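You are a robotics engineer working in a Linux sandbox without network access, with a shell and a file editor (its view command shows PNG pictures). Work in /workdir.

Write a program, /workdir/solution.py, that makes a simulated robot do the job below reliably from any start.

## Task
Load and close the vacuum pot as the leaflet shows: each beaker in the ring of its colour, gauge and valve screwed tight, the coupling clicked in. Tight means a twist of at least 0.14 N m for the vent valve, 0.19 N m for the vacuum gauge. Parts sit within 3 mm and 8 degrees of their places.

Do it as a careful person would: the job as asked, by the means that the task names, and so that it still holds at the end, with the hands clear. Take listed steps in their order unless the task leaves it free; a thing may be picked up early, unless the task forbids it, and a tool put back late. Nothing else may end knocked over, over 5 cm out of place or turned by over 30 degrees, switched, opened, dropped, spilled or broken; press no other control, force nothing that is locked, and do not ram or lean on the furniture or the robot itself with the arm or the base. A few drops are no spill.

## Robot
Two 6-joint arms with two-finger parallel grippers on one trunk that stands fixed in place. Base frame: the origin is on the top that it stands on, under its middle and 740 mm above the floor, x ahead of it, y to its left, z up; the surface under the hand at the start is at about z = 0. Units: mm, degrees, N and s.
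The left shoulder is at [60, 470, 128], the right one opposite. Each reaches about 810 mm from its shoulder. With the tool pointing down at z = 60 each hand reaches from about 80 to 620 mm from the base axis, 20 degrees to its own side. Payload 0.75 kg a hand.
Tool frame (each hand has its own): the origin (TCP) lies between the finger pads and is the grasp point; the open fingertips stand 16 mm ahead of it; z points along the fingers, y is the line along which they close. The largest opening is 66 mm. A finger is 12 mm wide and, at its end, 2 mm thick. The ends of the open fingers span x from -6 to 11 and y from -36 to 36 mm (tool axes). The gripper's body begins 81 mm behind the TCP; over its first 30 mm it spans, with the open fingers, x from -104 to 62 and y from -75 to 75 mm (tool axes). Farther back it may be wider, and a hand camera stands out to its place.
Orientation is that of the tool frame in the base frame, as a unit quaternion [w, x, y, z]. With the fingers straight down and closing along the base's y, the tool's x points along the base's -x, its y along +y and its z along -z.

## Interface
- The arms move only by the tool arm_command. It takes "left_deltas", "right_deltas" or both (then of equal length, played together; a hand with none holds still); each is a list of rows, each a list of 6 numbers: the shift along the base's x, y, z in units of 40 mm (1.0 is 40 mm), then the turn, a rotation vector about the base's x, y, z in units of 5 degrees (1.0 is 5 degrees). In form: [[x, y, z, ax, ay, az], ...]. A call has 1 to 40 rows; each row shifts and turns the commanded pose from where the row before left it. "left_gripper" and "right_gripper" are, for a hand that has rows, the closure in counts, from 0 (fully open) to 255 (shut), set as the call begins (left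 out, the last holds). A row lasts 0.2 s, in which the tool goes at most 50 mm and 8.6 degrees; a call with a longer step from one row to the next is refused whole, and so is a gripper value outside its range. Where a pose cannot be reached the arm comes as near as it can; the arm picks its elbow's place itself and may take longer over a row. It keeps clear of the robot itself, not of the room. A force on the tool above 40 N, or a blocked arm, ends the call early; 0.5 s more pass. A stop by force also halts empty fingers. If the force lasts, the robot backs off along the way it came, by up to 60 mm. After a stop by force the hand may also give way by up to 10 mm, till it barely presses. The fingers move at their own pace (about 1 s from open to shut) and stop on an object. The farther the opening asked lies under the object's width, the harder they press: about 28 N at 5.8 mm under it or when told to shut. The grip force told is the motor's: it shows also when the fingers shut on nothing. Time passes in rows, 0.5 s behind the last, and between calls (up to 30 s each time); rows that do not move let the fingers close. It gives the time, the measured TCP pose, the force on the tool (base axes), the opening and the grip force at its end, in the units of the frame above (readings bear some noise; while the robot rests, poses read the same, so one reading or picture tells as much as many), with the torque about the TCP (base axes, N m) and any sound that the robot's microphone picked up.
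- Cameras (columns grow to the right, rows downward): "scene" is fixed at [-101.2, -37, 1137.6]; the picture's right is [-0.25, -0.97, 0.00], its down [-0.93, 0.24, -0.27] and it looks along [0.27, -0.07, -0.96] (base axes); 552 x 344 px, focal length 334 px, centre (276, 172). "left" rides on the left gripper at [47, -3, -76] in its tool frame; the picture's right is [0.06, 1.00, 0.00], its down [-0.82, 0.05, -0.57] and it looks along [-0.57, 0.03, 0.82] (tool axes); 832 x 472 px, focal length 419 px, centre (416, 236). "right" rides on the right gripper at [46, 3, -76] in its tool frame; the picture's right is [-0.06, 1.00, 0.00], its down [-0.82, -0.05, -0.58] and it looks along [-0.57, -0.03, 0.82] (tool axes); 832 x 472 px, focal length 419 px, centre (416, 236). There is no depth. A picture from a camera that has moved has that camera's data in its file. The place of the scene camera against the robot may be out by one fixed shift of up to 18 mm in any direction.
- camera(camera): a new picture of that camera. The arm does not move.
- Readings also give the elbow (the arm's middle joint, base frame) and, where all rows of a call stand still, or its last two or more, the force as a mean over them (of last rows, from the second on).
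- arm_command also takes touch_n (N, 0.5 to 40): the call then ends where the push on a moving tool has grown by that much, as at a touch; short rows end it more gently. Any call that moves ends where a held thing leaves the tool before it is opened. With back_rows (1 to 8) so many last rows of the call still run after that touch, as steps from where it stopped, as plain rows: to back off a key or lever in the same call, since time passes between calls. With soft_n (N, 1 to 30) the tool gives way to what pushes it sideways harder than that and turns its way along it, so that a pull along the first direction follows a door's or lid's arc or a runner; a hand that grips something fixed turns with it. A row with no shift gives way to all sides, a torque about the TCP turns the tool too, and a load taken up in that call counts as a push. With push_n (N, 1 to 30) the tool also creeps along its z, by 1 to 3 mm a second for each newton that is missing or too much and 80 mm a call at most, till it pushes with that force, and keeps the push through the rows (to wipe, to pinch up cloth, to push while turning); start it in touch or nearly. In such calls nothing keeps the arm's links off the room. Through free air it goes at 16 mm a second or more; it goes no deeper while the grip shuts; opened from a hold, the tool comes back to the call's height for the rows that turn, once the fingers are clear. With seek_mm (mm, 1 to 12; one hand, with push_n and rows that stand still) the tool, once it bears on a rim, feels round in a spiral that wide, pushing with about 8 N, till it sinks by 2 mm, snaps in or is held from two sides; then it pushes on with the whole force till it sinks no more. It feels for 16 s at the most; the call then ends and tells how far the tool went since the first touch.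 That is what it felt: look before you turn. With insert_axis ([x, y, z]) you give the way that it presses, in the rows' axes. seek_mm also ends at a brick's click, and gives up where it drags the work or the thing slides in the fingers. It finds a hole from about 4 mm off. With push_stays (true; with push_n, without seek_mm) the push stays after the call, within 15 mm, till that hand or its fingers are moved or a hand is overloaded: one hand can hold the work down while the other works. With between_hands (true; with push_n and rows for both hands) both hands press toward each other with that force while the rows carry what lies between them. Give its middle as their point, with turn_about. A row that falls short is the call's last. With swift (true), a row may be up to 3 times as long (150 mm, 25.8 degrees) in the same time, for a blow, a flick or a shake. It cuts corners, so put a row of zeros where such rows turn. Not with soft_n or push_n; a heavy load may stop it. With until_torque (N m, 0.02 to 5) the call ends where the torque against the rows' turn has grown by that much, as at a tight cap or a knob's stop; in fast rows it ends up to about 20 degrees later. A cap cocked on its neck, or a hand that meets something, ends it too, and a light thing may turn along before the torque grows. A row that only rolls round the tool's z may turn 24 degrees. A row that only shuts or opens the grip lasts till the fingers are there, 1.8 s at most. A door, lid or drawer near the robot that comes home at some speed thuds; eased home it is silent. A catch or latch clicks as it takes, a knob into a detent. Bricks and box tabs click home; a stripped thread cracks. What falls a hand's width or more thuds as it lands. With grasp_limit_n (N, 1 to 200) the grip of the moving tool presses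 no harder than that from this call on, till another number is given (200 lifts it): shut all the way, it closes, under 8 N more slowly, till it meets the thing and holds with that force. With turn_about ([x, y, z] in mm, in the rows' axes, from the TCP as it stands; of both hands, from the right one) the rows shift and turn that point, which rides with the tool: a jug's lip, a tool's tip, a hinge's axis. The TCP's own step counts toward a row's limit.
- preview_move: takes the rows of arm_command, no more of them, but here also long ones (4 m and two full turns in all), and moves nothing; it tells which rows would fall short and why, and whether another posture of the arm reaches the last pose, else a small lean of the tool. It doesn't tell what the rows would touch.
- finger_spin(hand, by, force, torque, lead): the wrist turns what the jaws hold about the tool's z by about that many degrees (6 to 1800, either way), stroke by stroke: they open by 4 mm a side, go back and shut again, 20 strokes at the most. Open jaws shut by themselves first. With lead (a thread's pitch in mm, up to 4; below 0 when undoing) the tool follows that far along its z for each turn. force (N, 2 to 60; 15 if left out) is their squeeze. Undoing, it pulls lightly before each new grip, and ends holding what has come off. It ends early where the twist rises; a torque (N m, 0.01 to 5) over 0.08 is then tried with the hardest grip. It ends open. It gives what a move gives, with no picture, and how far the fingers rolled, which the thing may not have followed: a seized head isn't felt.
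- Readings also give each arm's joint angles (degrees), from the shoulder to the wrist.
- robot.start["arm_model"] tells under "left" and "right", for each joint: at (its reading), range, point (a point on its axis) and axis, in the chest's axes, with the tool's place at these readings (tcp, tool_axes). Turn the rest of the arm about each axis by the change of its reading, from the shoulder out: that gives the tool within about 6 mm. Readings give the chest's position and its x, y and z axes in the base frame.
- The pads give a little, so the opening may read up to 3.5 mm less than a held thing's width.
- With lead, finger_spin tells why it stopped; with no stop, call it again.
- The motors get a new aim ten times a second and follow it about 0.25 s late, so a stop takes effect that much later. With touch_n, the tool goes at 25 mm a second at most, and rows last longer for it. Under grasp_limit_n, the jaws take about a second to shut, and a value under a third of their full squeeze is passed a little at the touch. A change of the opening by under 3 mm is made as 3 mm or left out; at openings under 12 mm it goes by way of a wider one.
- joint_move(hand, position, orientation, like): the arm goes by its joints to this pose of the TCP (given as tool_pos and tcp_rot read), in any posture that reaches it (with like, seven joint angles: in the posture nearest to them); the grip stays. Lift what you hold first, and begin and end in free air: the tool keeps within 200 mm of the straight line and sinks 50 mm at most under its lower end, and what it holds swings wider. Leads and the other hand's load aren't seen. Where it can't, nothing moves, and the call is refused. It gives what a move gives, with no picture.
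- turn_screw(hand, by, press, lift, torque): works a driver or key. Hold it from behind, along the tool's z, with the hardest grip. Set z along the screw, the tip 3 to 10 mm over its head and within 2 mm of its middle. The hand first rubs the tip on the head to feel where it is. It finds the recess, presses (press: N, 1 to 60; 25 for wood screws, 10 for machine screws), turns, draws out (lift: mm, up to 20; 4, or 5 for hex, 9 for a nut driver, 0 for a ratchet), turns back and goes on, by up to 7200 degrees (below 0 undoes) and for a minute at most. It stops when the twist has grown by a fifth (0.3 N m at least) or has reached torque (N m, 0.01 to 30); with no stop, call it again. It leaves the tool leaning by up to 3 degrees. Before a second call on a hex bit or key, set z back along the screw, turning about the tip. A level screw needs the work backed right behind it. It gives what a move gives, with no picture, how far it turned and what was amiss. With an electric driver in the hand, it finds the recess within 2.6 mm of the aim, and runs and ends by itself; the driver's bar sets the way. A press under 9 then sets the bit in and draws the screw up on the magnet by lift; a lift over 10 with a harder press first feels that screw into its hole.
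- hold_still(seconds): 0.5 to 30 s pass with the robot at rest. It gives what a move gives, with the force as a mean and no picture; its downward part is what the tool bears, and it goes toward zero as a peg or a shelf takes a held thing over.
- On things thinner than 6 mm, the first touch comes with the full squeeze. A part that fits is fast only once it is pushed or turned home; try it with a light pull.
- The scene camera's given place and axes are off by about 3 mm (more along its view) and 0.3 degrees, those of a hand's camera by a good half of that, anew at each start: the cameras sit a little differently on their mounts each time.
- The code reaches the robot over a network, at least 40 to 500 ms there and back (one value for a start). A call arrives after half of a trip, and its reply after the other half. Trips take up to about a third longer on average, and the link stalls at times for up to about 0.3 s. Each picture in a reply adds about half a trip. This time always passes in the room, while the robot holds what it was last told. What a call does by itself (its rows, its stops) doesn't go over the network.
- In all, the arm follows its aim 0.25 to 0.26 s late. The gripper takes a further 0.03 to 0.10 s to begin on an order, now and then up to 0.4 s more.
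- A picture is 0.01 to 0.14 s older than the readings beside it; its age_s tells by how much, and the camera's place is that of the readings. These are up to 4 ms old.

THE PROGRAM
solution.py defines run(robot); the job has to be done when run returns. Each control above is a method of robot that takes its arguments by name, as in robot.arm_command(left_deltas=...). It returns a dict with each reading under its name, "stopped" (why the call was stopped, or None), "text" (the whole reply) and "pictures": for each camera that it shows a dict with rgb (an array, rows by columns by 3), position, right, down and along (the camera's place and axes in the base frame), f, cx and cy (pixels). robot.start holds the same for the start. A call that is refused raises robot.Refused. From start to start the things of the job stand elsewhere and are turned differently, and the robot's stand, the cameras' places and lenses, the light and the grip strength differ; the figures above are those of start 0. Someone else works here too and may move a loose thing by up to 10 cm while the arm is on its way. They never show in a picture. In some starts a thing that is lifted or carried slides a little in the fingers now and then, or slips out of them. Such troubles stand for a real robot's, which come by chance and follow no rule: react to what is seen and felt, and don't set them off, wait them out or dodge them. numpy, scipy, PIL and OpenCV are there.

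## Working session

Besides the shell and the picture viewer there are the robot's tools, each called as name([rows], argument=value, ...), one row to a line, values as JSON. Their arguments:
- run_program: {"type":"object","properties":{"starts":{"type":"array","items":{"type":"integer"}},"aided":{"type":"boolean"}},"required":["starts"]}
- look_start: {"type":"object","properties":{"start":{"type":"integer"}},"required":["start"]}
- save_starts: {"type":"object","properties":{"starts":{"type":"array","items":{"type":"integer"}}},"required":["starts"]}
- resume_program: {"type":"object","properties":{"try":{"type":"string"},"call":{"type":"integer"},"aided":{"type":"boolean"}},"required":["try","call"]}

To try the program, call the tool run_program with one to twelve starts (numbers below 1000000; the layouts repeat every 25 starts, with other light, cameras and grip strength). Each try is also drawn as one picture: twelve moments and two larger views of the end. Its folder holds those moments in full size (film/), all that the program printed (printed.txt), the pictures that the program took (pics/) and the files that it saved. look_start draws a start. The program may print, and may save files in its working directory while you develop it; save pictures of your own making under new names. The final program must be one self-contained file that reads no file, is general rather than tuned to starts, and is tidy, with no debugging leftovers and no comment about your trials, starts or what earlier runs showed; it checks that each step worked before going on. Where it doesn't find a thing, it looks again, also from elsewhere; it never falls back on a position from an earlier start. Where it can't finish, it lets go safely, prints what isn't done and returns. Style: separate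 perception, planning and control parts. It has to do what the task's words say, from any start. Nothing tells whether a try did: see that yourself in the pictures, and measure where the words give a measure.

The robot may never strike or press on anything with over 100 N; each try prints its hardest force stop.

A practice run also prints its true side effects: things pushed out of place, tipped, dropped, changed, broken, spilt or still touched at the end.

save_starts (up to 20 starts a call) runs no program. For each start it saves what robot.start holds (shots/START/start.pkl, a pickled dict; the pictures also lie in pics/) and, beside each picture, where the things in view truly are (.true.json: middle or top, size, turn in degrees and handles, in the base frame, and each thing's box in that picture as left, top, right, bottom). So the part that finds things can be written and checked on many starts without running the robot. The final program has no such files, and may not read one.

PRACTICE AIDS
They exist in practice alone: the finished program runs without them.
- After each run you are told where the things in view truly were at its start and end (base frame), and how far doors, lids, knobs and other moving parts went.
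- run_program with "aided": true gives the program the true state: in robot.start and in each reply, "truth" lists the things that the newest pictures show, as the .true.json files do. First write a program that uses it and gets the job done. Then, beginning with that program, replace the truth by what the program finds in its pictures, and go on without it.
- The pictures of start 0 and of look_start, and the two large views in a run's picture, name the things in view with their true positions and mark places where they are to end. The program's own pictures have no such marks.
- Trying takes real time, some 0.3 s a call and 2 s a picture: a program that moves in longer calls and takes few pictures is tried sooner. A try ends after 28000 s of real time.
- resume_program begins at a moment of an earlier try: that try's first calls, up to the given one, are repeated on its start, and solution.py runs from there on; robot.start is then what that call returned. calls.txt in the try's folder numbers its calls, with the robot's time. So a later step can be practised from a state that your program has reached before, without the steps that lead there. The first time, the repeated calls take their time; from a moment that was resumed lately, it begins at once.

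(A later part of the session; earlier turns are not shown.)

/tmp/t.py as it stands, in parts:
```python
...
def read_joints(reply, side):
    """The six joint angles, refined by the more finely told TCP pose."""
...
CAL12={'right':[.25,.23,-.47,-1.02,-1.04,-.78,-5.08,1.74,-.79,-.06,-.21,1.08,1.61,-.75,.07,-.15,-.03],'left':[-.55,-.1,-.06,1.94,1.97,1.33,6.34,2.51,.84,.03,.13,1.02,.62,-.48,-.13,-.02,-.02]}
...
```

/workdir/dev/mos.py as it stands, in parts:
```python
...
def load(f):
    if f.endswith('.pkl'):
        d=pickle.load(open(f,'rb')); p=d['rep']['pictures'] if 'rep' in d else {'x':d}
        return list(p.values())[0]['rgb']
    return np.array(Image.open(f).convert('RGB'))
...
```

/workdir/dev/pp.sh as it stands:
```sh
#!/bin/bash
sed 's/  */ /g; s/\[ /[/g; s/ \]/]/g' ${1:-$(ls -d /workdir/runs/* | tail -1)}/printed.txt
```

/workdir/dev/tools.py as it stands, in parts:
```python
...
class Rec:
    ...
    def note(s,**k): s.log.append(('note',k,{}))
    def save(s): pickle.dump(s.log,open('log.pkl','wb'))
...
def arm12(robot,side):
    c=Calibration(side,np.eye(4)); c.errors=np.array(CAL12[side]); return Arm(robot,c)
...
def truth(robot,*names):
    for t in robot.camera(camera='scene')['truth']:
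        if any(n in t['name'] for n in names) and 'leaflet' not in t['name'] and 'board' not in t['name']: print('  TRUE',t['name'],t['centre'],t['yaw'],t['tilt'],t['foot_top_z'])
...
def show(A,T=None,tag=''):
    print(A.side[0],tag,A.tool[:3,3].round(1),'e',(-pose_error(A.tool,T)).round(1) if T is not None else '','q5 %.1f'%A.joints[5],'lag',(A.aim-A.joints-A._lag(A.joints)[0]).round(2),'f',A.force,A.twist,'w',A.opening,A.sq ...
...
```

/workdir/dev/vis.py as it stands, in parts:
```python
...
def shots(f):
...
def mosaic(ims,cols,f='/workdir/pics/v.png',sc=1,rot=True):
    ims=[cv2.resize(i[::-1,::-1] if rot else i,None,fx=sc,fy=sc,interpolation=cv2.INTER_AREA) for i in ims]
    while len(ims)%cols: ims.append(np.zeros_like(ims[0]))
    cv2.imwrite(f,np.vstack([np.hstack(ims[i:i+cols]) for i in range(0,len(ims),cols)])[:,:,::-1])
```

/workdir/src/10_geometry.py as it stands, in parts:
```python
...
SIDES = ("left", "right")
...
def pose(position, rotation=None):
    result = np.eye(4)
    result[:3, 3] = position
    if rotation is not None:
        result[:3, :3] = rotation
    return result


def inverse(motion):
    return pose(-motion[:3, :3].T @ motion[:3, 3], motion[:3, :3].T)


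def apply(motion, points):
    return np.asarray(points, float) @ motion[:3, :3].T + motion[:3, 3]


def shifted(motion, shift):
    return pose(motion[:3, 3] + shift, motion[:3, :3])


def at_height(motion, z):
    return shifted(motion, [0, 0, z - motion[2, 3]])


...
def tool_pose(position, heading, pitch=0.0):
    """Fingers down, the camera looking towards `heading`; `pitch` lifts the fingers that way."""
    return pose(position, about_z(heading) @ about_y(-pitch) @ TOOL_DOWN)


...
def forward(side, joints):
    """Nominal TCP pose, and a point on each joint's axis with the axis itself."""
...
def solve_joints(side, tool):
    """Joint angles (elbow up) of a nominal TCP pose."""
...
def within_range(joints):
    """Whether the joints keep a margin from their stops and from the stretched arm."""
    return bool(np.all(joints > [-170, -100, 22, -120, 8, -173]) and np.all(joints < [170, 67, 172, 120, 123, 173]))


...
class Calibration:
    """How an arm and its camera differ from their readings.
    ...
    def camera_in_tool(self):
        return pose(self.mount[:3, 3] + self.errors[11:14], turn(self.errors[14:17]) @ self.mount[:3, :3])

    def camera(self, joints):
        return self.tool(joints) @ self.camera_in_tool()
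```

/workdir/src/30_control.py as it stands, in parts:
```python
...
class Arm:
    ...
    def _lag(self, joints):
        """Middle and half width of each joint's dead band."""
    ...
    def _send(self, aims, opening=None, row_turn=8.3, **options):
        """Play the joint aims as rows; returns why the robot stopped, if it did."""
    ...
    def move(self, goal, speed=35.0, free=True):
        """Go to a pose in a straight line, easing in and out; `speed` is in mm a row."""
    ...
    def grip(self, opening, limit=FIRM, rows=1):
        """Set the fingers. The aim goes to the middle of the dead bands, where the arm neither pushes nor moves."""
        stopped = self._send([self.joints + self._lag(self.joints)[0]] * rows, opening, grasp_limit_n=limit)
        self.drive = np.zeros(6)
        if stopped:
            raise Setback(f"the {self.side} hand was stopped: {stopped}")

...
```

View /workdir/pics/v.png

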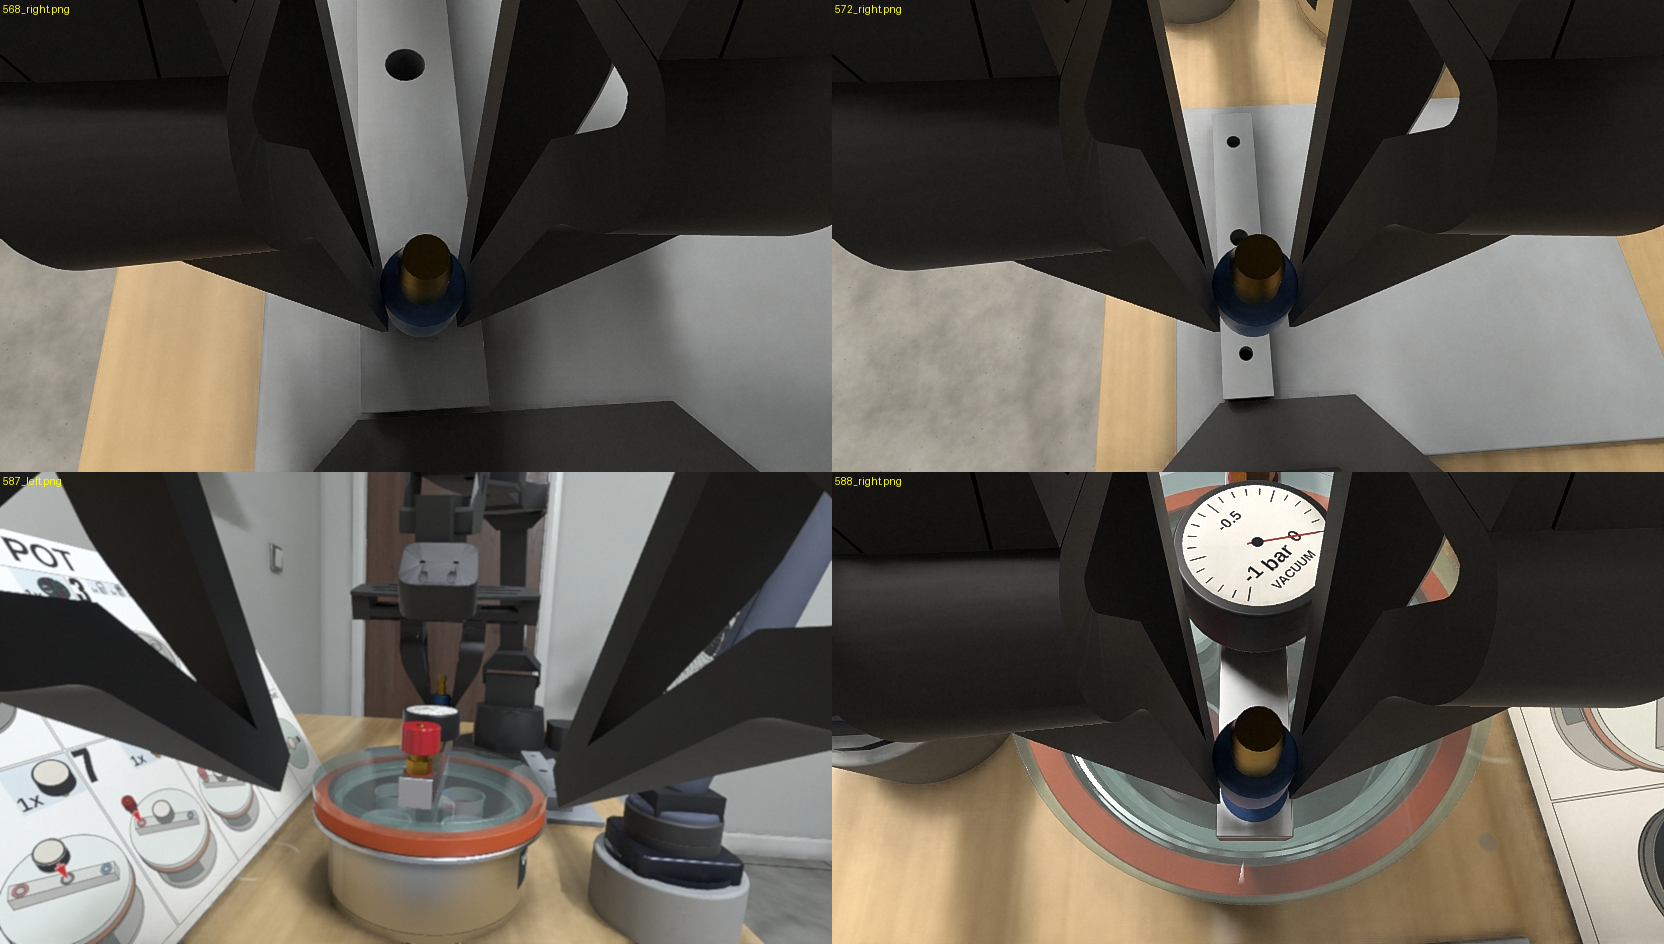

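```bash
cd /workdir; cat > dev/e19.py <<'E'
def run(robot):
    robot=Rec(robot); L=arm12(robot,'left'); R=arm12(robot,'right')
    def both(n): robot.note(target=n); robot.camera(camera='left'); robot.camera(camera='right')
    try:
        R.aim=R.joints+R._lag(R.joints)[0]+np.array([.2,-.58,.92,.3,-.58,.32]); T=R.tool; truth(robot,'coupling','lid'); robot.camera(camera='right')
        for i in range(16):
            R._send([solve_joints('right',shifted(forward('right',R.aim)[0],[0,0,-2]))]); show(R,None,'push')
            if i%3==2: truth(robot,'coupling','lid')
            if R.force[2]>33: break
        truth(robot,'coupling','lid'); both('coupling'); R.grip(30); R.move(at_height(T,200)); truth(robot,'coupling','lid'); both('coupling')
    finally: robot.save()
E
cat src/10_geometry.py src/30_control.py dev/tools.py dev/e19.py > solution.py
```

```text
(no output)
```

resume_program(try="028_start12", call=574, aided=true)

```text
start 12: the program ran to its end; ended at 785 s after 31 calls; force stops 0; side effects: none; picture: runs/029_start12/film.png
truly, at the start (base frame, mm): vacuum pot middle [180.0, -20.0, 37.0], turned -90.0 degrees; beaker carrier middle [72.0, 187.0, 37.0], turned -90.0 degrees; red resin beaker middle [236.0, -311.0, 34.0], turned -90.0 degrees; red resin beaker middle [236.0, -239.0, 34.0], turned -90.0 degrees; grey resin beaker middle [164.0, -239.0, 34.0], turned -90.0 degrees; white resin beaker middle [164.0, -311.0, 34.0], turned -90.0 degrees; sealing ring middle [200.0, -275.0, 14.0], turned -90.0 degrees; acrylic lid middle [210.0, 305.0, 30.0], turned -90.0 degrees; vacuum gauge middle [35.0, -265.0, 36.0], turned -90.0 degrees; vent valve middle [35.0, -190.0, 36.0], turned -90.0 degrees; hose coupling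 middle [35.0, -340.0, 37.0], turned -90.0 degrees; beaker board middle [150.0, -275.0, 13.0], turned -90.0 degrees; vacuum lid board middle [150.0, 255.0, 4.0], turned -90.0 degrees
truly, at the end (base frame, mm): vacuum pot middle [180.0, -20.0, 37.0], turned -90.0 degrees; beaker carrier middle [180.0, -20.0, 37.0], turned -90.0 degrees; red resin beaker middle [151.0, -52.0, 38.0], turned -180.0 degrees; red resin beaker middle [210.0, 11.0, 38.0], turned -90.0 degrees; grey resin beaker middle [211.0, -51.0, 38.0], turned 92.0 degrees; white resin beaker middle [149.0, 11.0, 38.0], turned 0.0 degrees; sealing ring middle [180.0, -21.0, 75.0], turned -85.0 degrees; acrylic lid middle [180.0, -21.0, 90.0], turned -94.0 degrees; vacuum gauge middle [180.0, -21.0, 123.0], turned 44.0 degrees; vent valve middle [184.0, 39.0, 123.0], turned 38.0 degrees; hose coupling middle [176.0, -80.0, 124.0], turned -90.0 degrees; vacuum lid board middle [150.0, 255.0, 4.0], turned -90.0 degrees; vacuum pot leaflet middle [430.0, -40.0, 133.0], turned -89.0 degrees; beaker board middle [150.0, -276.0, 13.0], turned -90.0 degrees
180.0, -21.0, 90.0] -94.0 0 [68.0, 112.0]
  TRUE hose coupling [176.0, -81.0, 134.0] -90.0 1 [108.0, 160.0]
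r push [176.6 -76.4 139.7] e  q5 -14.5 lag [ 0.18  0.13  0.73  0.3  -0.53  0.36] f [ 5.4 12.4  9.6] 0.05 w 16.5 33.3 767.0 
r push [176.2 -76.5 137.9] e  q5 -14.3 lag [ 0.15  0.34  0.48  0.28 -0.25  0.17] f [4.8 9.2 6.4] 0.04 w 16.5 32.5 768.0 
r push [176.1 -76.6 137.6] e  q5 -14.3 lag [ 0.13  0.44  0.65  0.3  -0.48  0.18] f [3.3 5.3 7. ] -0.03 w 16.5 33.5 768.9 
  TRUE acrylic lid [180.0, -21.0, 90.0] -94.0 0 [68.0, 112.0]
  TRUE hose coupling [176.0, -81.0, 131.0] -90.0 1 [105.0, 157.0]
r push [176.2 -76.6 136.3] e  q5 -14.3 lag [ 0.1   0.56  0.61  0.37 -0.43  0.2 ] f [ 6.5 12.4 11. ] -0.02 w 16.5 33.1 770.2 
r push [176.1 -76.7 136.1] e  q5 -14.3 lag [ 0.09  0.74  0.7   0.38 -0.58  0.21] f [ 4.  11.6 12.2] -0.04 w 16.5 33.0 771.2 
r push [176.1 -76.8 135.8] e  q5 -14.3 lag [ 0.09  0.96  0.73  0.37 -0.64  0.23] f [ 4.4 11.1 14. ] -0.01 w 16.5 33.3 772.1 
  TRUE acrylic lid [180.0, -21.0, 90.0] -94.0 0 [68.0, 112.0]
  TRUE hose coupling [176.0, -82.0, 129.0] -90.0 1 [103.0, 155.0]
r push [176.  -76.8 135.6] e  q5 -14.3 lag [ 0.09  1.22  0.71  0.37 -0.62  0.24] f [ 3.2  9.3 15.7] 0.01 w 16.5 33.0 773.4 
r push [175.9 -76.9 135.4] e  q5 -14.2 lag [ 0.08  1.42  0.77  0.36 -0.72  0.18] f [ 3.7  8.  17.8] 0.01 w 16.5 32.9 774.4 
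r push [176.2 -76.8 134.9] e  q5 -14.2 lag [ 0.11  1.64  0.77  0.37 -0.67  0.17] f [ 3.3  7.4 20. ] -0.01 w 16.5 33.1 775.3 
  TRUE acrylic lid [180.0, -21.0, 90.0] -94.0 0 [68.0, 112.0]
  TRUE hose coupling [176.0, -82.0, 128.0] -90.0 2 [102.0, 155.0]
r push [176.1 -76.9 134.7] e  q5 -14.2 lag [ 0.1   1.92  0.71  0.37 -0.63  0.18] f [ 3.1  6.  21.8] -0.02 w 16.5 32.7 776.6 
r push [176.  -76.8 134.4] e  q5 -14.2 lag [ 0.09  2.07  0.85  0.36 -0.8   0.19] f [ 3.1  7.4 22.7] 0.0 w 16.5 32.7 777.5 
r push [175.9 -75.7 133.7] e  q5 -14.2 lag [ 0.03  2.16  1.    0.37 -0.69  0.23] f [ 3.7  7.3 22.4] 0.04 w 16.5 32.6 778.5 
  TRUE acrylic lid [180.0, -21.0, 90.0] -94.0 0 [68.0, 112.0]
  TRUE hose coupling [176.0, -80.0, 128.0] -90.0 2 [101.0, 154.0]
r push [176.  -75.8 130.8] e  q5 -14.1 lag [ 0.04  2.15  0.83  0.38 -0.53  0.17] f [ 1.9  2.8 16.8] 0.04 w 16.5 33.3 779.8 ['heard: snap']
  TRUE acrylic lid [180.0, -21.0, 90.0] -94.0 0 [68.0, 112.0]
  TRUE hose coupling [176.0, -80.0, 125.0] -90.0 2 [98.0, 151.0]
  TRUE acrylic lid [180.0, -21.0, 90.0] -94.0 0 [68.0, 112.0]
  TRUE hose coupling [176.0, -80.0, 124.0] -90.0 2 [98.0, 151.0]
```

```bash
cd /workdir; dev/pp.sh | head -130; ls runs/029_start12/pics/*_{left,right}.png
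```

```text
 TRUE acrylic lid [180.0, -21.0, 90.0] -94.0 0 [68.0, 112.0]
 TRUE hose coupling [176.0, -81.0, 136.0] -90.0 0 [110.0, 162.0]
r push [176.4 -76. 141.3] e q5 -14.5 lag [0.16 -0.46 0.7 0.28 -0.44 0.32] f [5.9 10.6 5.1] 0.0 w 16.5 32.7 763.8 
r push [176.5 -76.1 140.7] e q5 -14.5 lag [0.18 -0.36 0.82 0.25 -0.6 0.32] f [3.9 12.5 7.1] -0.02 w 16.5 32.7 764.8 
r push [176.3 -76.3 140.4] e q5 -14.5 lag [0.16 0. 0.65 0.27 -0.42 0.34] f [5.5 12.6 8.2] 0.03 w 16.5 33.0 765.7 
 TRUE acrylic lid [180.0, -21.0, 90.0] -94.0 0 [68.0, 112.0]
 TRUE hose coupling [176.0, -81.0, 134.0] -90.0 1 [108.0, 160.0]
r push [176.6 -76.4 139.7] e q5 -14.5 lag [0.18 0.13 0.73 0.3 -0.53 0.36] f [5.4 12.4 9.6] 0.05 w 16.5 33.3 767.0 
r push [176.2 -76.5 137.9] e q5 -14.3 lag [0.15 0.34 0.48 0.28 -0.25 0.17] f [4.8 9.2 6.4] 0.04 w 16.5 32.5 768.0 
r push [176.1 -76.6 137.6] e q5 -14.3 lag [0.13 0.44 0.65 0.3 -0.48 0.18] f [3.3 5.3 7.] -0.03 w 16.5 33.5 768.9 
 TRUE acrylic lid [180.0, -21.0, 90.0] -94.0 0 [68.0, 112.0]
 TRUE hose coupling [176.0, -81.0, 131.0] -90.0 1 [105.0, 157.0]
r push [176.2 -76.6 136.3] e q5 -14.3 lag [0.1 0.56 0.61 0.37 -0.43 0.2] f [6.5 12.4 11.] -0.02 w 16.5 33.1 770.2 
r push [176.1 -76.7 136.1] e q5 -14.3 lag [0.09 0.74 0.7 0.38 -0.58 0.21] f [4. 11.6 12.2] -0.04 w 16.5 33.0 771.2 
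r push [176.1 -76.8 135.8] e q5 -14.3 lag [0.09 0.96 0.73 0.37 -0.64 0.23] f [4.4 11.1 14.] -0.01 w 16.5 33.3 772.1 
 TRUE acrylic lid [180.0, -21.0, 90.0] -94.0 0 [68.0, 112.0]
 TRUE hose coupling [176.0, -82.0, 129.0] -90.0 1 [103.0, 155.0]
r push [176. -76.8 135.6] e q5 -14.3 lag [0.09 1.22 0.71 0.37 -0.62 0.24] f [3.2 9.3 15.7] 0.01 w 16.5 33.0 773.4 
r push [175.9 -76.9 135.4] e q5 -14.2 lag [0.08 1.42 0.77 0.36 -0.72 0.18] f [3.7 8. 17.8] 0.01 w 16.5 32.9 774.4 
r push [176.2 -76.8 134.9] e q5 -14.2 lag [0.11 1.64 0.77 0.37 -0.67 0.17] f [3.3 7.4 20.] -0.01 w 16.5 33.1 775.3 
 TRUE acrylic lid [180.0, -21.0, 90.0] -94.0 0 [68.0, 112.0]
 TRUE hose coupling [176.0, -82.0, 128.0] -90.0 2 [102.0, 155.0]
r push [176.1 -76.9 134.7] e q5 -14.2 lag [0.1 1.92 0.71 0.37 -0.63 0.18] f [3.1 6. 21.8] -0.02 w 16.5 32.7 776.6 
r push [176. -76.8 134.4] e q5 -14.2 lag [0.09 2.07 0.85 0.36 -0.8 0.19] f [3.1 7.4 22.7] 0.0 w 16.5 32.7 777.5 
r push [175.9 -75.7 133.7] e q5 -14.2 lag [0.03 2.16 1. 0.37 -0.69 0.23] f [3.7 7.3 22.4] 0.04 w 16.5 32.6 778.5 
 TRUE acrylic lid [180.0, -21.0, 90.0] -94.0 0 [68.0, 112.0]
 TRUE hose coupling [176.0, -80.0, 128.0] -90.0 2 [101.0, 154.0]
r push [176. -75.8 130.8] e q5 -14.1 lag [0.04 2.15 0.83 0.38 -0.53 0.17] f [1.9 2.8 16.8] 0.04 w 16.5 33.3 779.8 ['heard: snap']
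 TRUE acrylic lid [180.0, -21.0, 90.0] -94.0 0 [68.0, 112.0]
 TRUE hose coupling [176.0, -80.0, 125.0] -90.0 2 [98.0, 151.0]
 TRUE acrylic lid [180.0, -21.0, 90.0] -94.0 0 [68.0, 112.0]
 TRUE hose coupling [176.0, -80.0, 124.0] -90.0 2 [98.0, 151.0]
runs/029_start12/pics/640_right.png
runs/029_start12/pics/663_left.png
runs/029_start12/pics/664_right.png
runs/029_start12/pics/668_left.png
runs/029_start12/pics/669_right.png
```

```bash
cd /workdir
cat > dev/an16.py <<'E'
from vis import *
S=[s for s in shots('/workdir/runs/006_start12/log.pkl') if s['tgt']=='finger']
print([(s['side'],s['rep'][s['side']+'_gripper_width']) for s in S])
mosaic([s['rgb'] for s in S if s['side']=='right'],3,sc=.66)
E
cd dev; python an16.py
```

```text
[('left', 66.0), ('left', 50.0), ('left', 36.0), ('left', 21.9), ('left', 10.0), ('left', 0.0), ('left', 66.0), ('right', 66.0), ('right', 50.0), ('right', 36.0), ('right', 21.9), ('right', 10.0), ('right', 0.0), ('right', 66.0)]
```

View /workdir/pics/v.png

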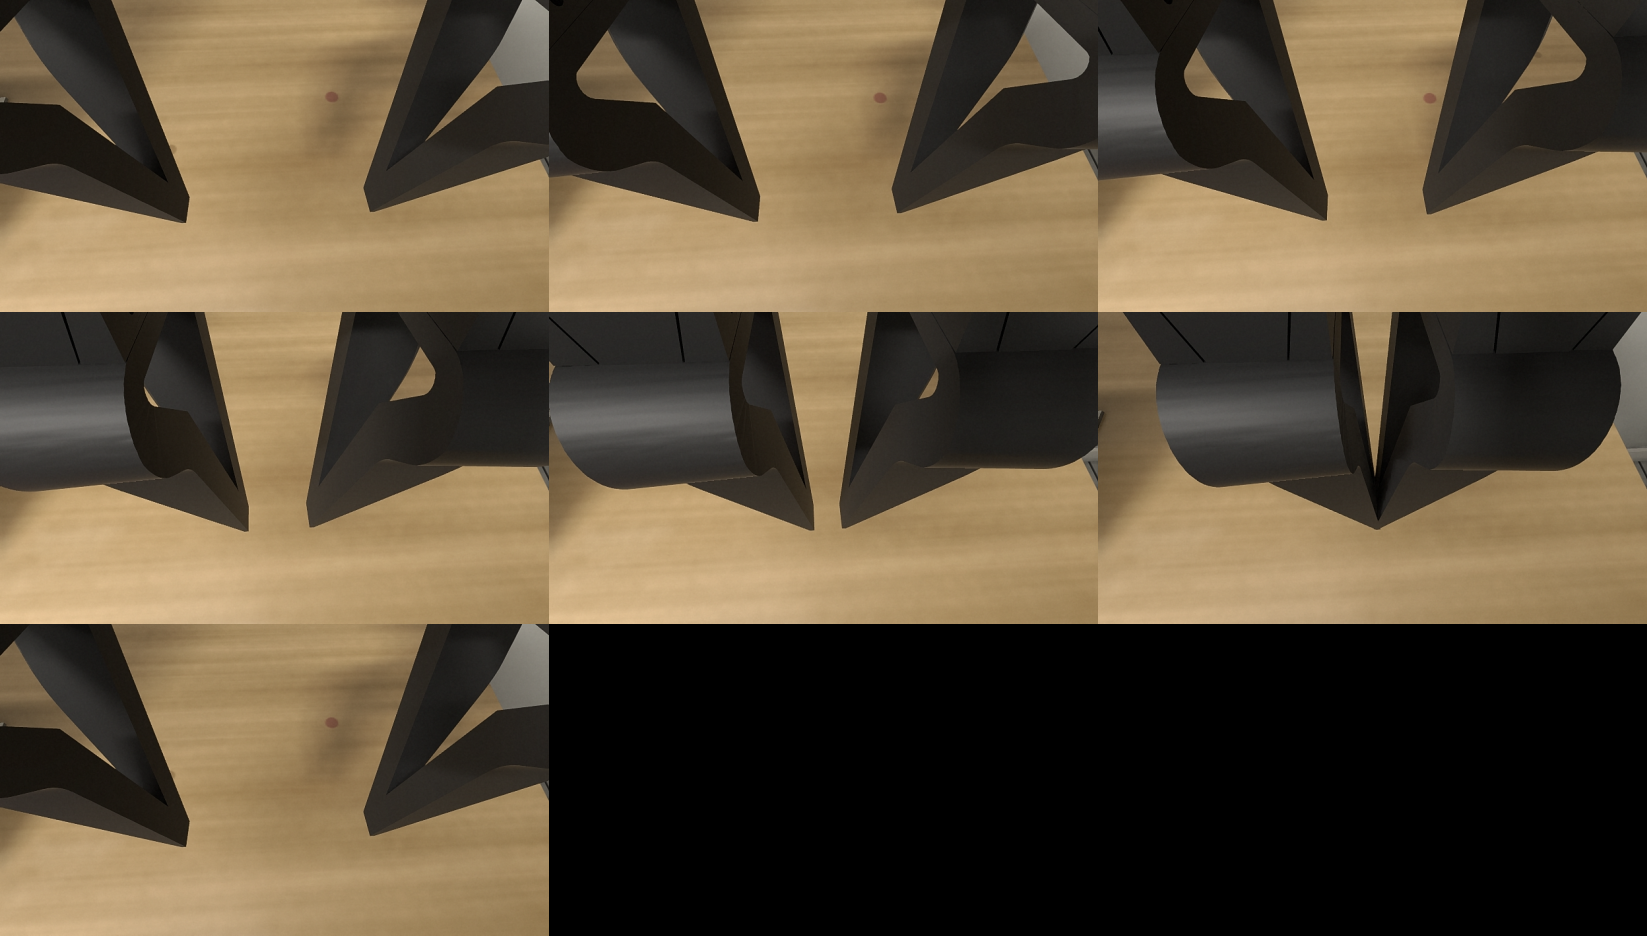

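```bash
cd /workdir; cat src/10_geometry.py src/30_control.py dev/tools.py > /tmp/t.py; cat >> /tmp/t.py <<'E'
log=pickle.load(open('/workdir/runs/006_start12/log.pkl','rb')); st=log[0][2]
def campose(p):
    u,_,v=np.linalg.svd(np.array([p['right'],p['down'],p['along']]).T); return pose(p['position'],u@v)
print(st['pictures']['right'].keys(), st['pictures']['right']['position'], st['pictures']['right']['right'])
M=inverse(forward('right',read_joints(st,'right'))[0])@campose(st['pictures']['right']); print(M.round(3))
c=Calibration('right',M); c.errors=np.array(CAL12['right']); M=c.camera_in_tool()
def pr(X):
    Y=apply(inverse(M),X); return np.array([831,471])-(np.array([415.5,235.5])+418.7*Y[:2]/Y[2])
obs={'A':[(66,1,168,0),(21.9,1,309,0),(0,1,385,0),(66,-1,648,0),(21.9,-1,519,0),(0,-1,445,0)],
'B':[(66,1,287,299),(21.9,1,377,293),(66,-1,551,284),(21.9,-1,464,289)],
'C':[(66,1,282,337),(21.9,1,376,332),(0,1,424,329),(66,-1,562,321),(21.9,-1,470,326)],
'D':[(21.9,1,157,261),(0,1,259,258),(21.9,-1,700,234),(0,-1,600,241)],
'E':[(21.9,1,40,272),(0,1,180,265),(0,-1,690,241),(21.9,-1,832,236)]}
from scipy.optimize import least_squares
for k,o in obs.items():
    r=least_squares(lambda X:np.concatenate([pr([X[0],s*(X[1]+w/2),X[2]])-[u,v] for w,s,u,v in o]),[0,0,0]); print(k,r.x,r.fun.round(0))
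E
python /tmp/t.py
```

```text
dict_keys(['position', 'right', 'down', 'along', 'f', 'cx', 'cy', 'age_s', 'rgb']) [ 227.2 -396.2  395.5] [ 0.06  1.   -0.01]
[[ -0.06  -0.81  -0.58  46.49]
 [  1.    -0.05  -0.04   3.13]
 [  0.    -0.58   0.82 -76.67]
 [  0.     0.     0.     1.  ]]
A [-21.78   5.37 -44.69] [ 5.  6.  6.  2. -1.  1.  4. -6. -0. -3.  6. -1.]
B [-1.45 -0.02 15.82] [ 1. -1.  0.  1.  0.  0.  1. -0.]
C [ 8.51  0.13 15.92] [ 0. -0.  1. -0. -1. -0.  0.  0.  1.  0.]
D [ 19.87  21.22 -35.53] [ 9.  0.  2. -1. -0.  1. 13. -2.]
E [ 27.85  23.13 -46.76] [12.  1.  5.  1. 22. -1. -3. -2.]
```

```bash
cd /workdir; cat src/10_geometry.py src/30_control.py dev/tools.py > /tmp/t.py; cat >> /tmp/t.py <<'E'
log=pickle.load(open('/workdir/runs/006_start12/log.pkl','rb')); st=log[0][2]
print(st['pictures']['right']['position'].tolist(),st['pictures']['right']['right'].tolist())
for s in range(25):
    d=pickle.load(open(f'/workdir/shots/{s}/start.pkl','rb')); print(s,[(d['pictures'][k]['f'],d['pictures'][k]['cx'],d['pictures'][k]['rgb'].shape[:2]) for k in SIDES],[ (inverse(forward(k,read_joints(d,k))[0])@np.r_[d['pictures'][k]['position'],1])[:3].round(1).tolist() for k in SIDES])
def campose(p):
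    u,_,v=np.linalg.svd(np.array([p['right'],p['down'],p['along']]).T); return pose(p['position'],u@v)
M=inverse(forward('right',read_joints(st,'right'))[0])@campose(st['pictures']['right'])
def view_pose(target,h,p,D):
    tool=tool_pose((0,0,0),h,p); return shifted(tool,np.array(target)-apply(tool@M,[0,0,D]))
for t,h,p,D in [((170,-270,10),0,-10,320),((170,-250,10),60,-20,330),((120,-250,10),135,0,300),((130,-270,10),190,-10,320),((150,-280,10),-90,0,300),((170,-280,10),-40,15,280),((190,-20,40),75,-10,270),((190,-20,40),15,0,240),((190,-20,40),135,0,240)]:
    T=view_pose(t,h,p,D); q=solve_joints('right',T); print(t,h,p,T[:3,3].round(0),q.round(0),within_range(q),np.hypot(*(T[:2,3]-[60,-470])).round(0),np.hypot(*T[:2,3]).round(0))
E
python /tmp/t.py
```

```text
[227.2, -396.2, 395.5] [0.0616, 0.9981, -0.0057]
0 [(418.7, 416.0, (472, 832)), (418.7, 416.0, (472, 832))] [[46.6, -2.1, -75.7], [46.6, 2.9, -76.7]]
1 [(418.7, 416.0, (472, 832)), (418.7, 416.0, (472, 832))] [[47.5, -2.7, -76.3], [46.4, 2.4, -76.7]]
2 [(418.7, 416.0, (472, 832)), (418.7, 416.0, (472, 832))] [[47.3, -2.5, -76.3], [46.3, 2.6, -76.9]]
3 [(418.7, 416.0, (472, 832)), (418.7, 416.0, (472, 832))] [[46.6, -3.4, -76.3], [46.2, 2.7, -76.5]]
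4 [(418.7, 416.0, (472, 832)), (418.7, 416.0, (472, 832))] [[46.5, -2.2, -76.1], [46.6, 2.5, -76.4]]
5 [(418.7, 416.0, (472, 832)), (418.7, 416.0, (472, 832))] [[47.4, -2.5, -76.6], [46.2, 2.5, -76.6]]
6 [(418.7, 416.0, (472, 832)), (418.7, 416.0, (472, 832))] [[46.2, -3.8, -76.6], [46.4, 2.9, -76.6]]
7 [(418.7, 416.0, (472, 832)), (418.7, 416.0, (472, 832))] [[46.2, -2.0, -76.4], [46.7, 2.9, -76.8]]
8 [(418.7, 416.0, (472, 832)), (418.7, 416.0, (472, 832))] [[46.1, -3.5, -76.2], [46.4, 3.0, -76.5]]
9 [(418.7, 416.0, (472, 832)), (418.7, 416.0, (472, 832))] [[46.3, -3.6, -76.5], [46.4, 2.7, -76.4]]
10 [(418.7, 416.0, (472, 832)), (418.7, 416.0, (472, 832))] [[47.2, -2.5, -76.1], [46.4, 2.5, -76.5]]
11 [(418.7, 416.0, (472, 832)), (418.7, 416.0, (472, 832))] [[46.1, -4.1, -76.3], [46.2, 3.2, -76.6]]
12 [(418.7, 416.0, (472, 832)), (418.7, 416.0, (472, 832))] [[45.8, -2.4, -76.6], [46.5, 3.1, -76.7]]
13 [(418.7, 416.0, (472, 832)), (418.7, 416.0, (472, 832))] [[45.8, -2.9, -76.6], [46.4, 3.0, -76.4]]
14 [(418.7, 416.0, (472, 832)), (418.7, 416.0, (472, 832))] [[46.2, -2.1, -76.4], [46.8, 2.7, -76.4]]
15 [(418.7, 416.0, (472, 832)), (418.7, 416.0, (472, 832))] [[47.2, -1.9, -76.3], [46.7, 2.7, -76.2]]
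16 [(418.7, 416.0, (472, 832)), (418.7, 416.0, (472, 832))] [[46.7, -3.3, -76.2], [46.5, 2.7, -76.4]]
17 [(418.7, 416.0, (472, 832)), (418.7, 416.0, (472, 832))] [[47.0, -3.4, -76.4], [46.1, 2.9, -76.4]]
18 [(418.7, 416.0, (472, 832)), (418.7, 416.0, (472, 832))] [[47.0, -2.9, -76.3], [46.1, 2.8, -76.3]]
19 [(418.7, 416.0, (472, 832)), (418.7, 416.0, (472, 832))] [[47.0, -2.8, -76.2], [46.5, 2.8, -76.4]]
20 [(418.7, 416.0, (472, 832)), (418.7, 416.0, (472, 832))] [[47.3, -3.4, -76.5], [46.0, 2.5, -76.5]]
21 [(418.7, 416.0, (472, 832)), (418.7, 416.0, (472, 832))] [[46.4, -3.9, -76.2], [46.3, 3.2, -76.5]]
22 [(418.7, 416.0, (472, 832)), (418.7, 416.0, (472, 832))] [[45.7, -2.8, -76.3], [46.4, 3.2, -76.4]]
23 [(418.7, 416.0, (472, 832)), (418.7, 416.0, (472, 832))] [[47.0, -3.8, -76.7], [46.0, 2.5, -76.6]]
24 [(418.7, 416.0, (472, 832)), (418.7, 416.0, (472, 832))] [[47.6, -2.3, -76.5], [46.4, 2.5, -76.6]]
(170, -270, 10) 0 -10 [  66. -261.  216.] [ 79. -28. 119.  10.  90.  79.] True 209.0 269.0
(170, -250, 10) 60 -20 [ 127. -305.  240.] [ 66. -21. 112.   2. 110.   6.] True 178.0 331.0
(120, -250, 10) 135 0 [ 204. -345.  178.] [ 41. -32. 129.   0.  83. -94.] True 190.0 401.0
(130, -270, 10) 190 -10 [ 234. -261.  216.] [  56.  -21.  114.   -7.   80. -134.] True 272.0 350.0
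(150, -280, 10) -90 0 [ 158. -154.  178.] [ 73.  -4. 105.   0.  80. 163.] True 331.0 221.0
(170, -280, 10) -40 15 [  60. -178.  127.] [ 97.  -2. 114. -10.  80. 140.] True 292.0 188.0
(190, -20, 40) 75 -10 [162. -98. 201.] [75. 12. 80. -0. 98. -0.] True 386.0 189.0
(190, -20, 40) 15 0 [100. -38. 159.] [85. 15. 83.  0. 82. 70.] True 434.0 107.0
(190, -20, 40) 135 0 [251. -89. 159.] [ 63.  14.  85.   0.  81. -72.] True 426.0 266.0
```

```bash
cd /workdir; ls; ls src dev runs
```

```text
dev
pics
runs
shots
solution.py
src
start0
dev:
an1.py
an10.py
an11.py
an12.py
an13.py
an14.py
an15.py
an16.py
an2.py
an3.py
an4.py
an5.py
an6.py
an7.py
an8.py
an9.py
ba.py
base.py
ctl.py
dims.pkl
e1.py
e10.py
e11.py
e12.py
e13.py
e14.py
e15.py
e16.py
e17.py
e18.py
e19.py
e2.py
e3.py
e4.py
e5.py
e6.py
e7.py
e8.py
e9.py
kin.py
lg.py
mask_left.npy
mask_right.npy
mos.py
plot.py
poses12.pkl
pp.sh
tools.py
vis.py

runs:
002_start1
004_start0
005_start12
006_start12
007_start12
008_start12
009_start12
010_start12
011_start12
012_start12
013_start12
014_start12
015_start12
016_start12
017_start12
018_start12
019_start12
020_start12
021_start12
022_start12
023_start12
024_start12
025_start12
026_start12
027_start12
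028_start12
029_start12

src:
10_geometry.py
30_control.py
```

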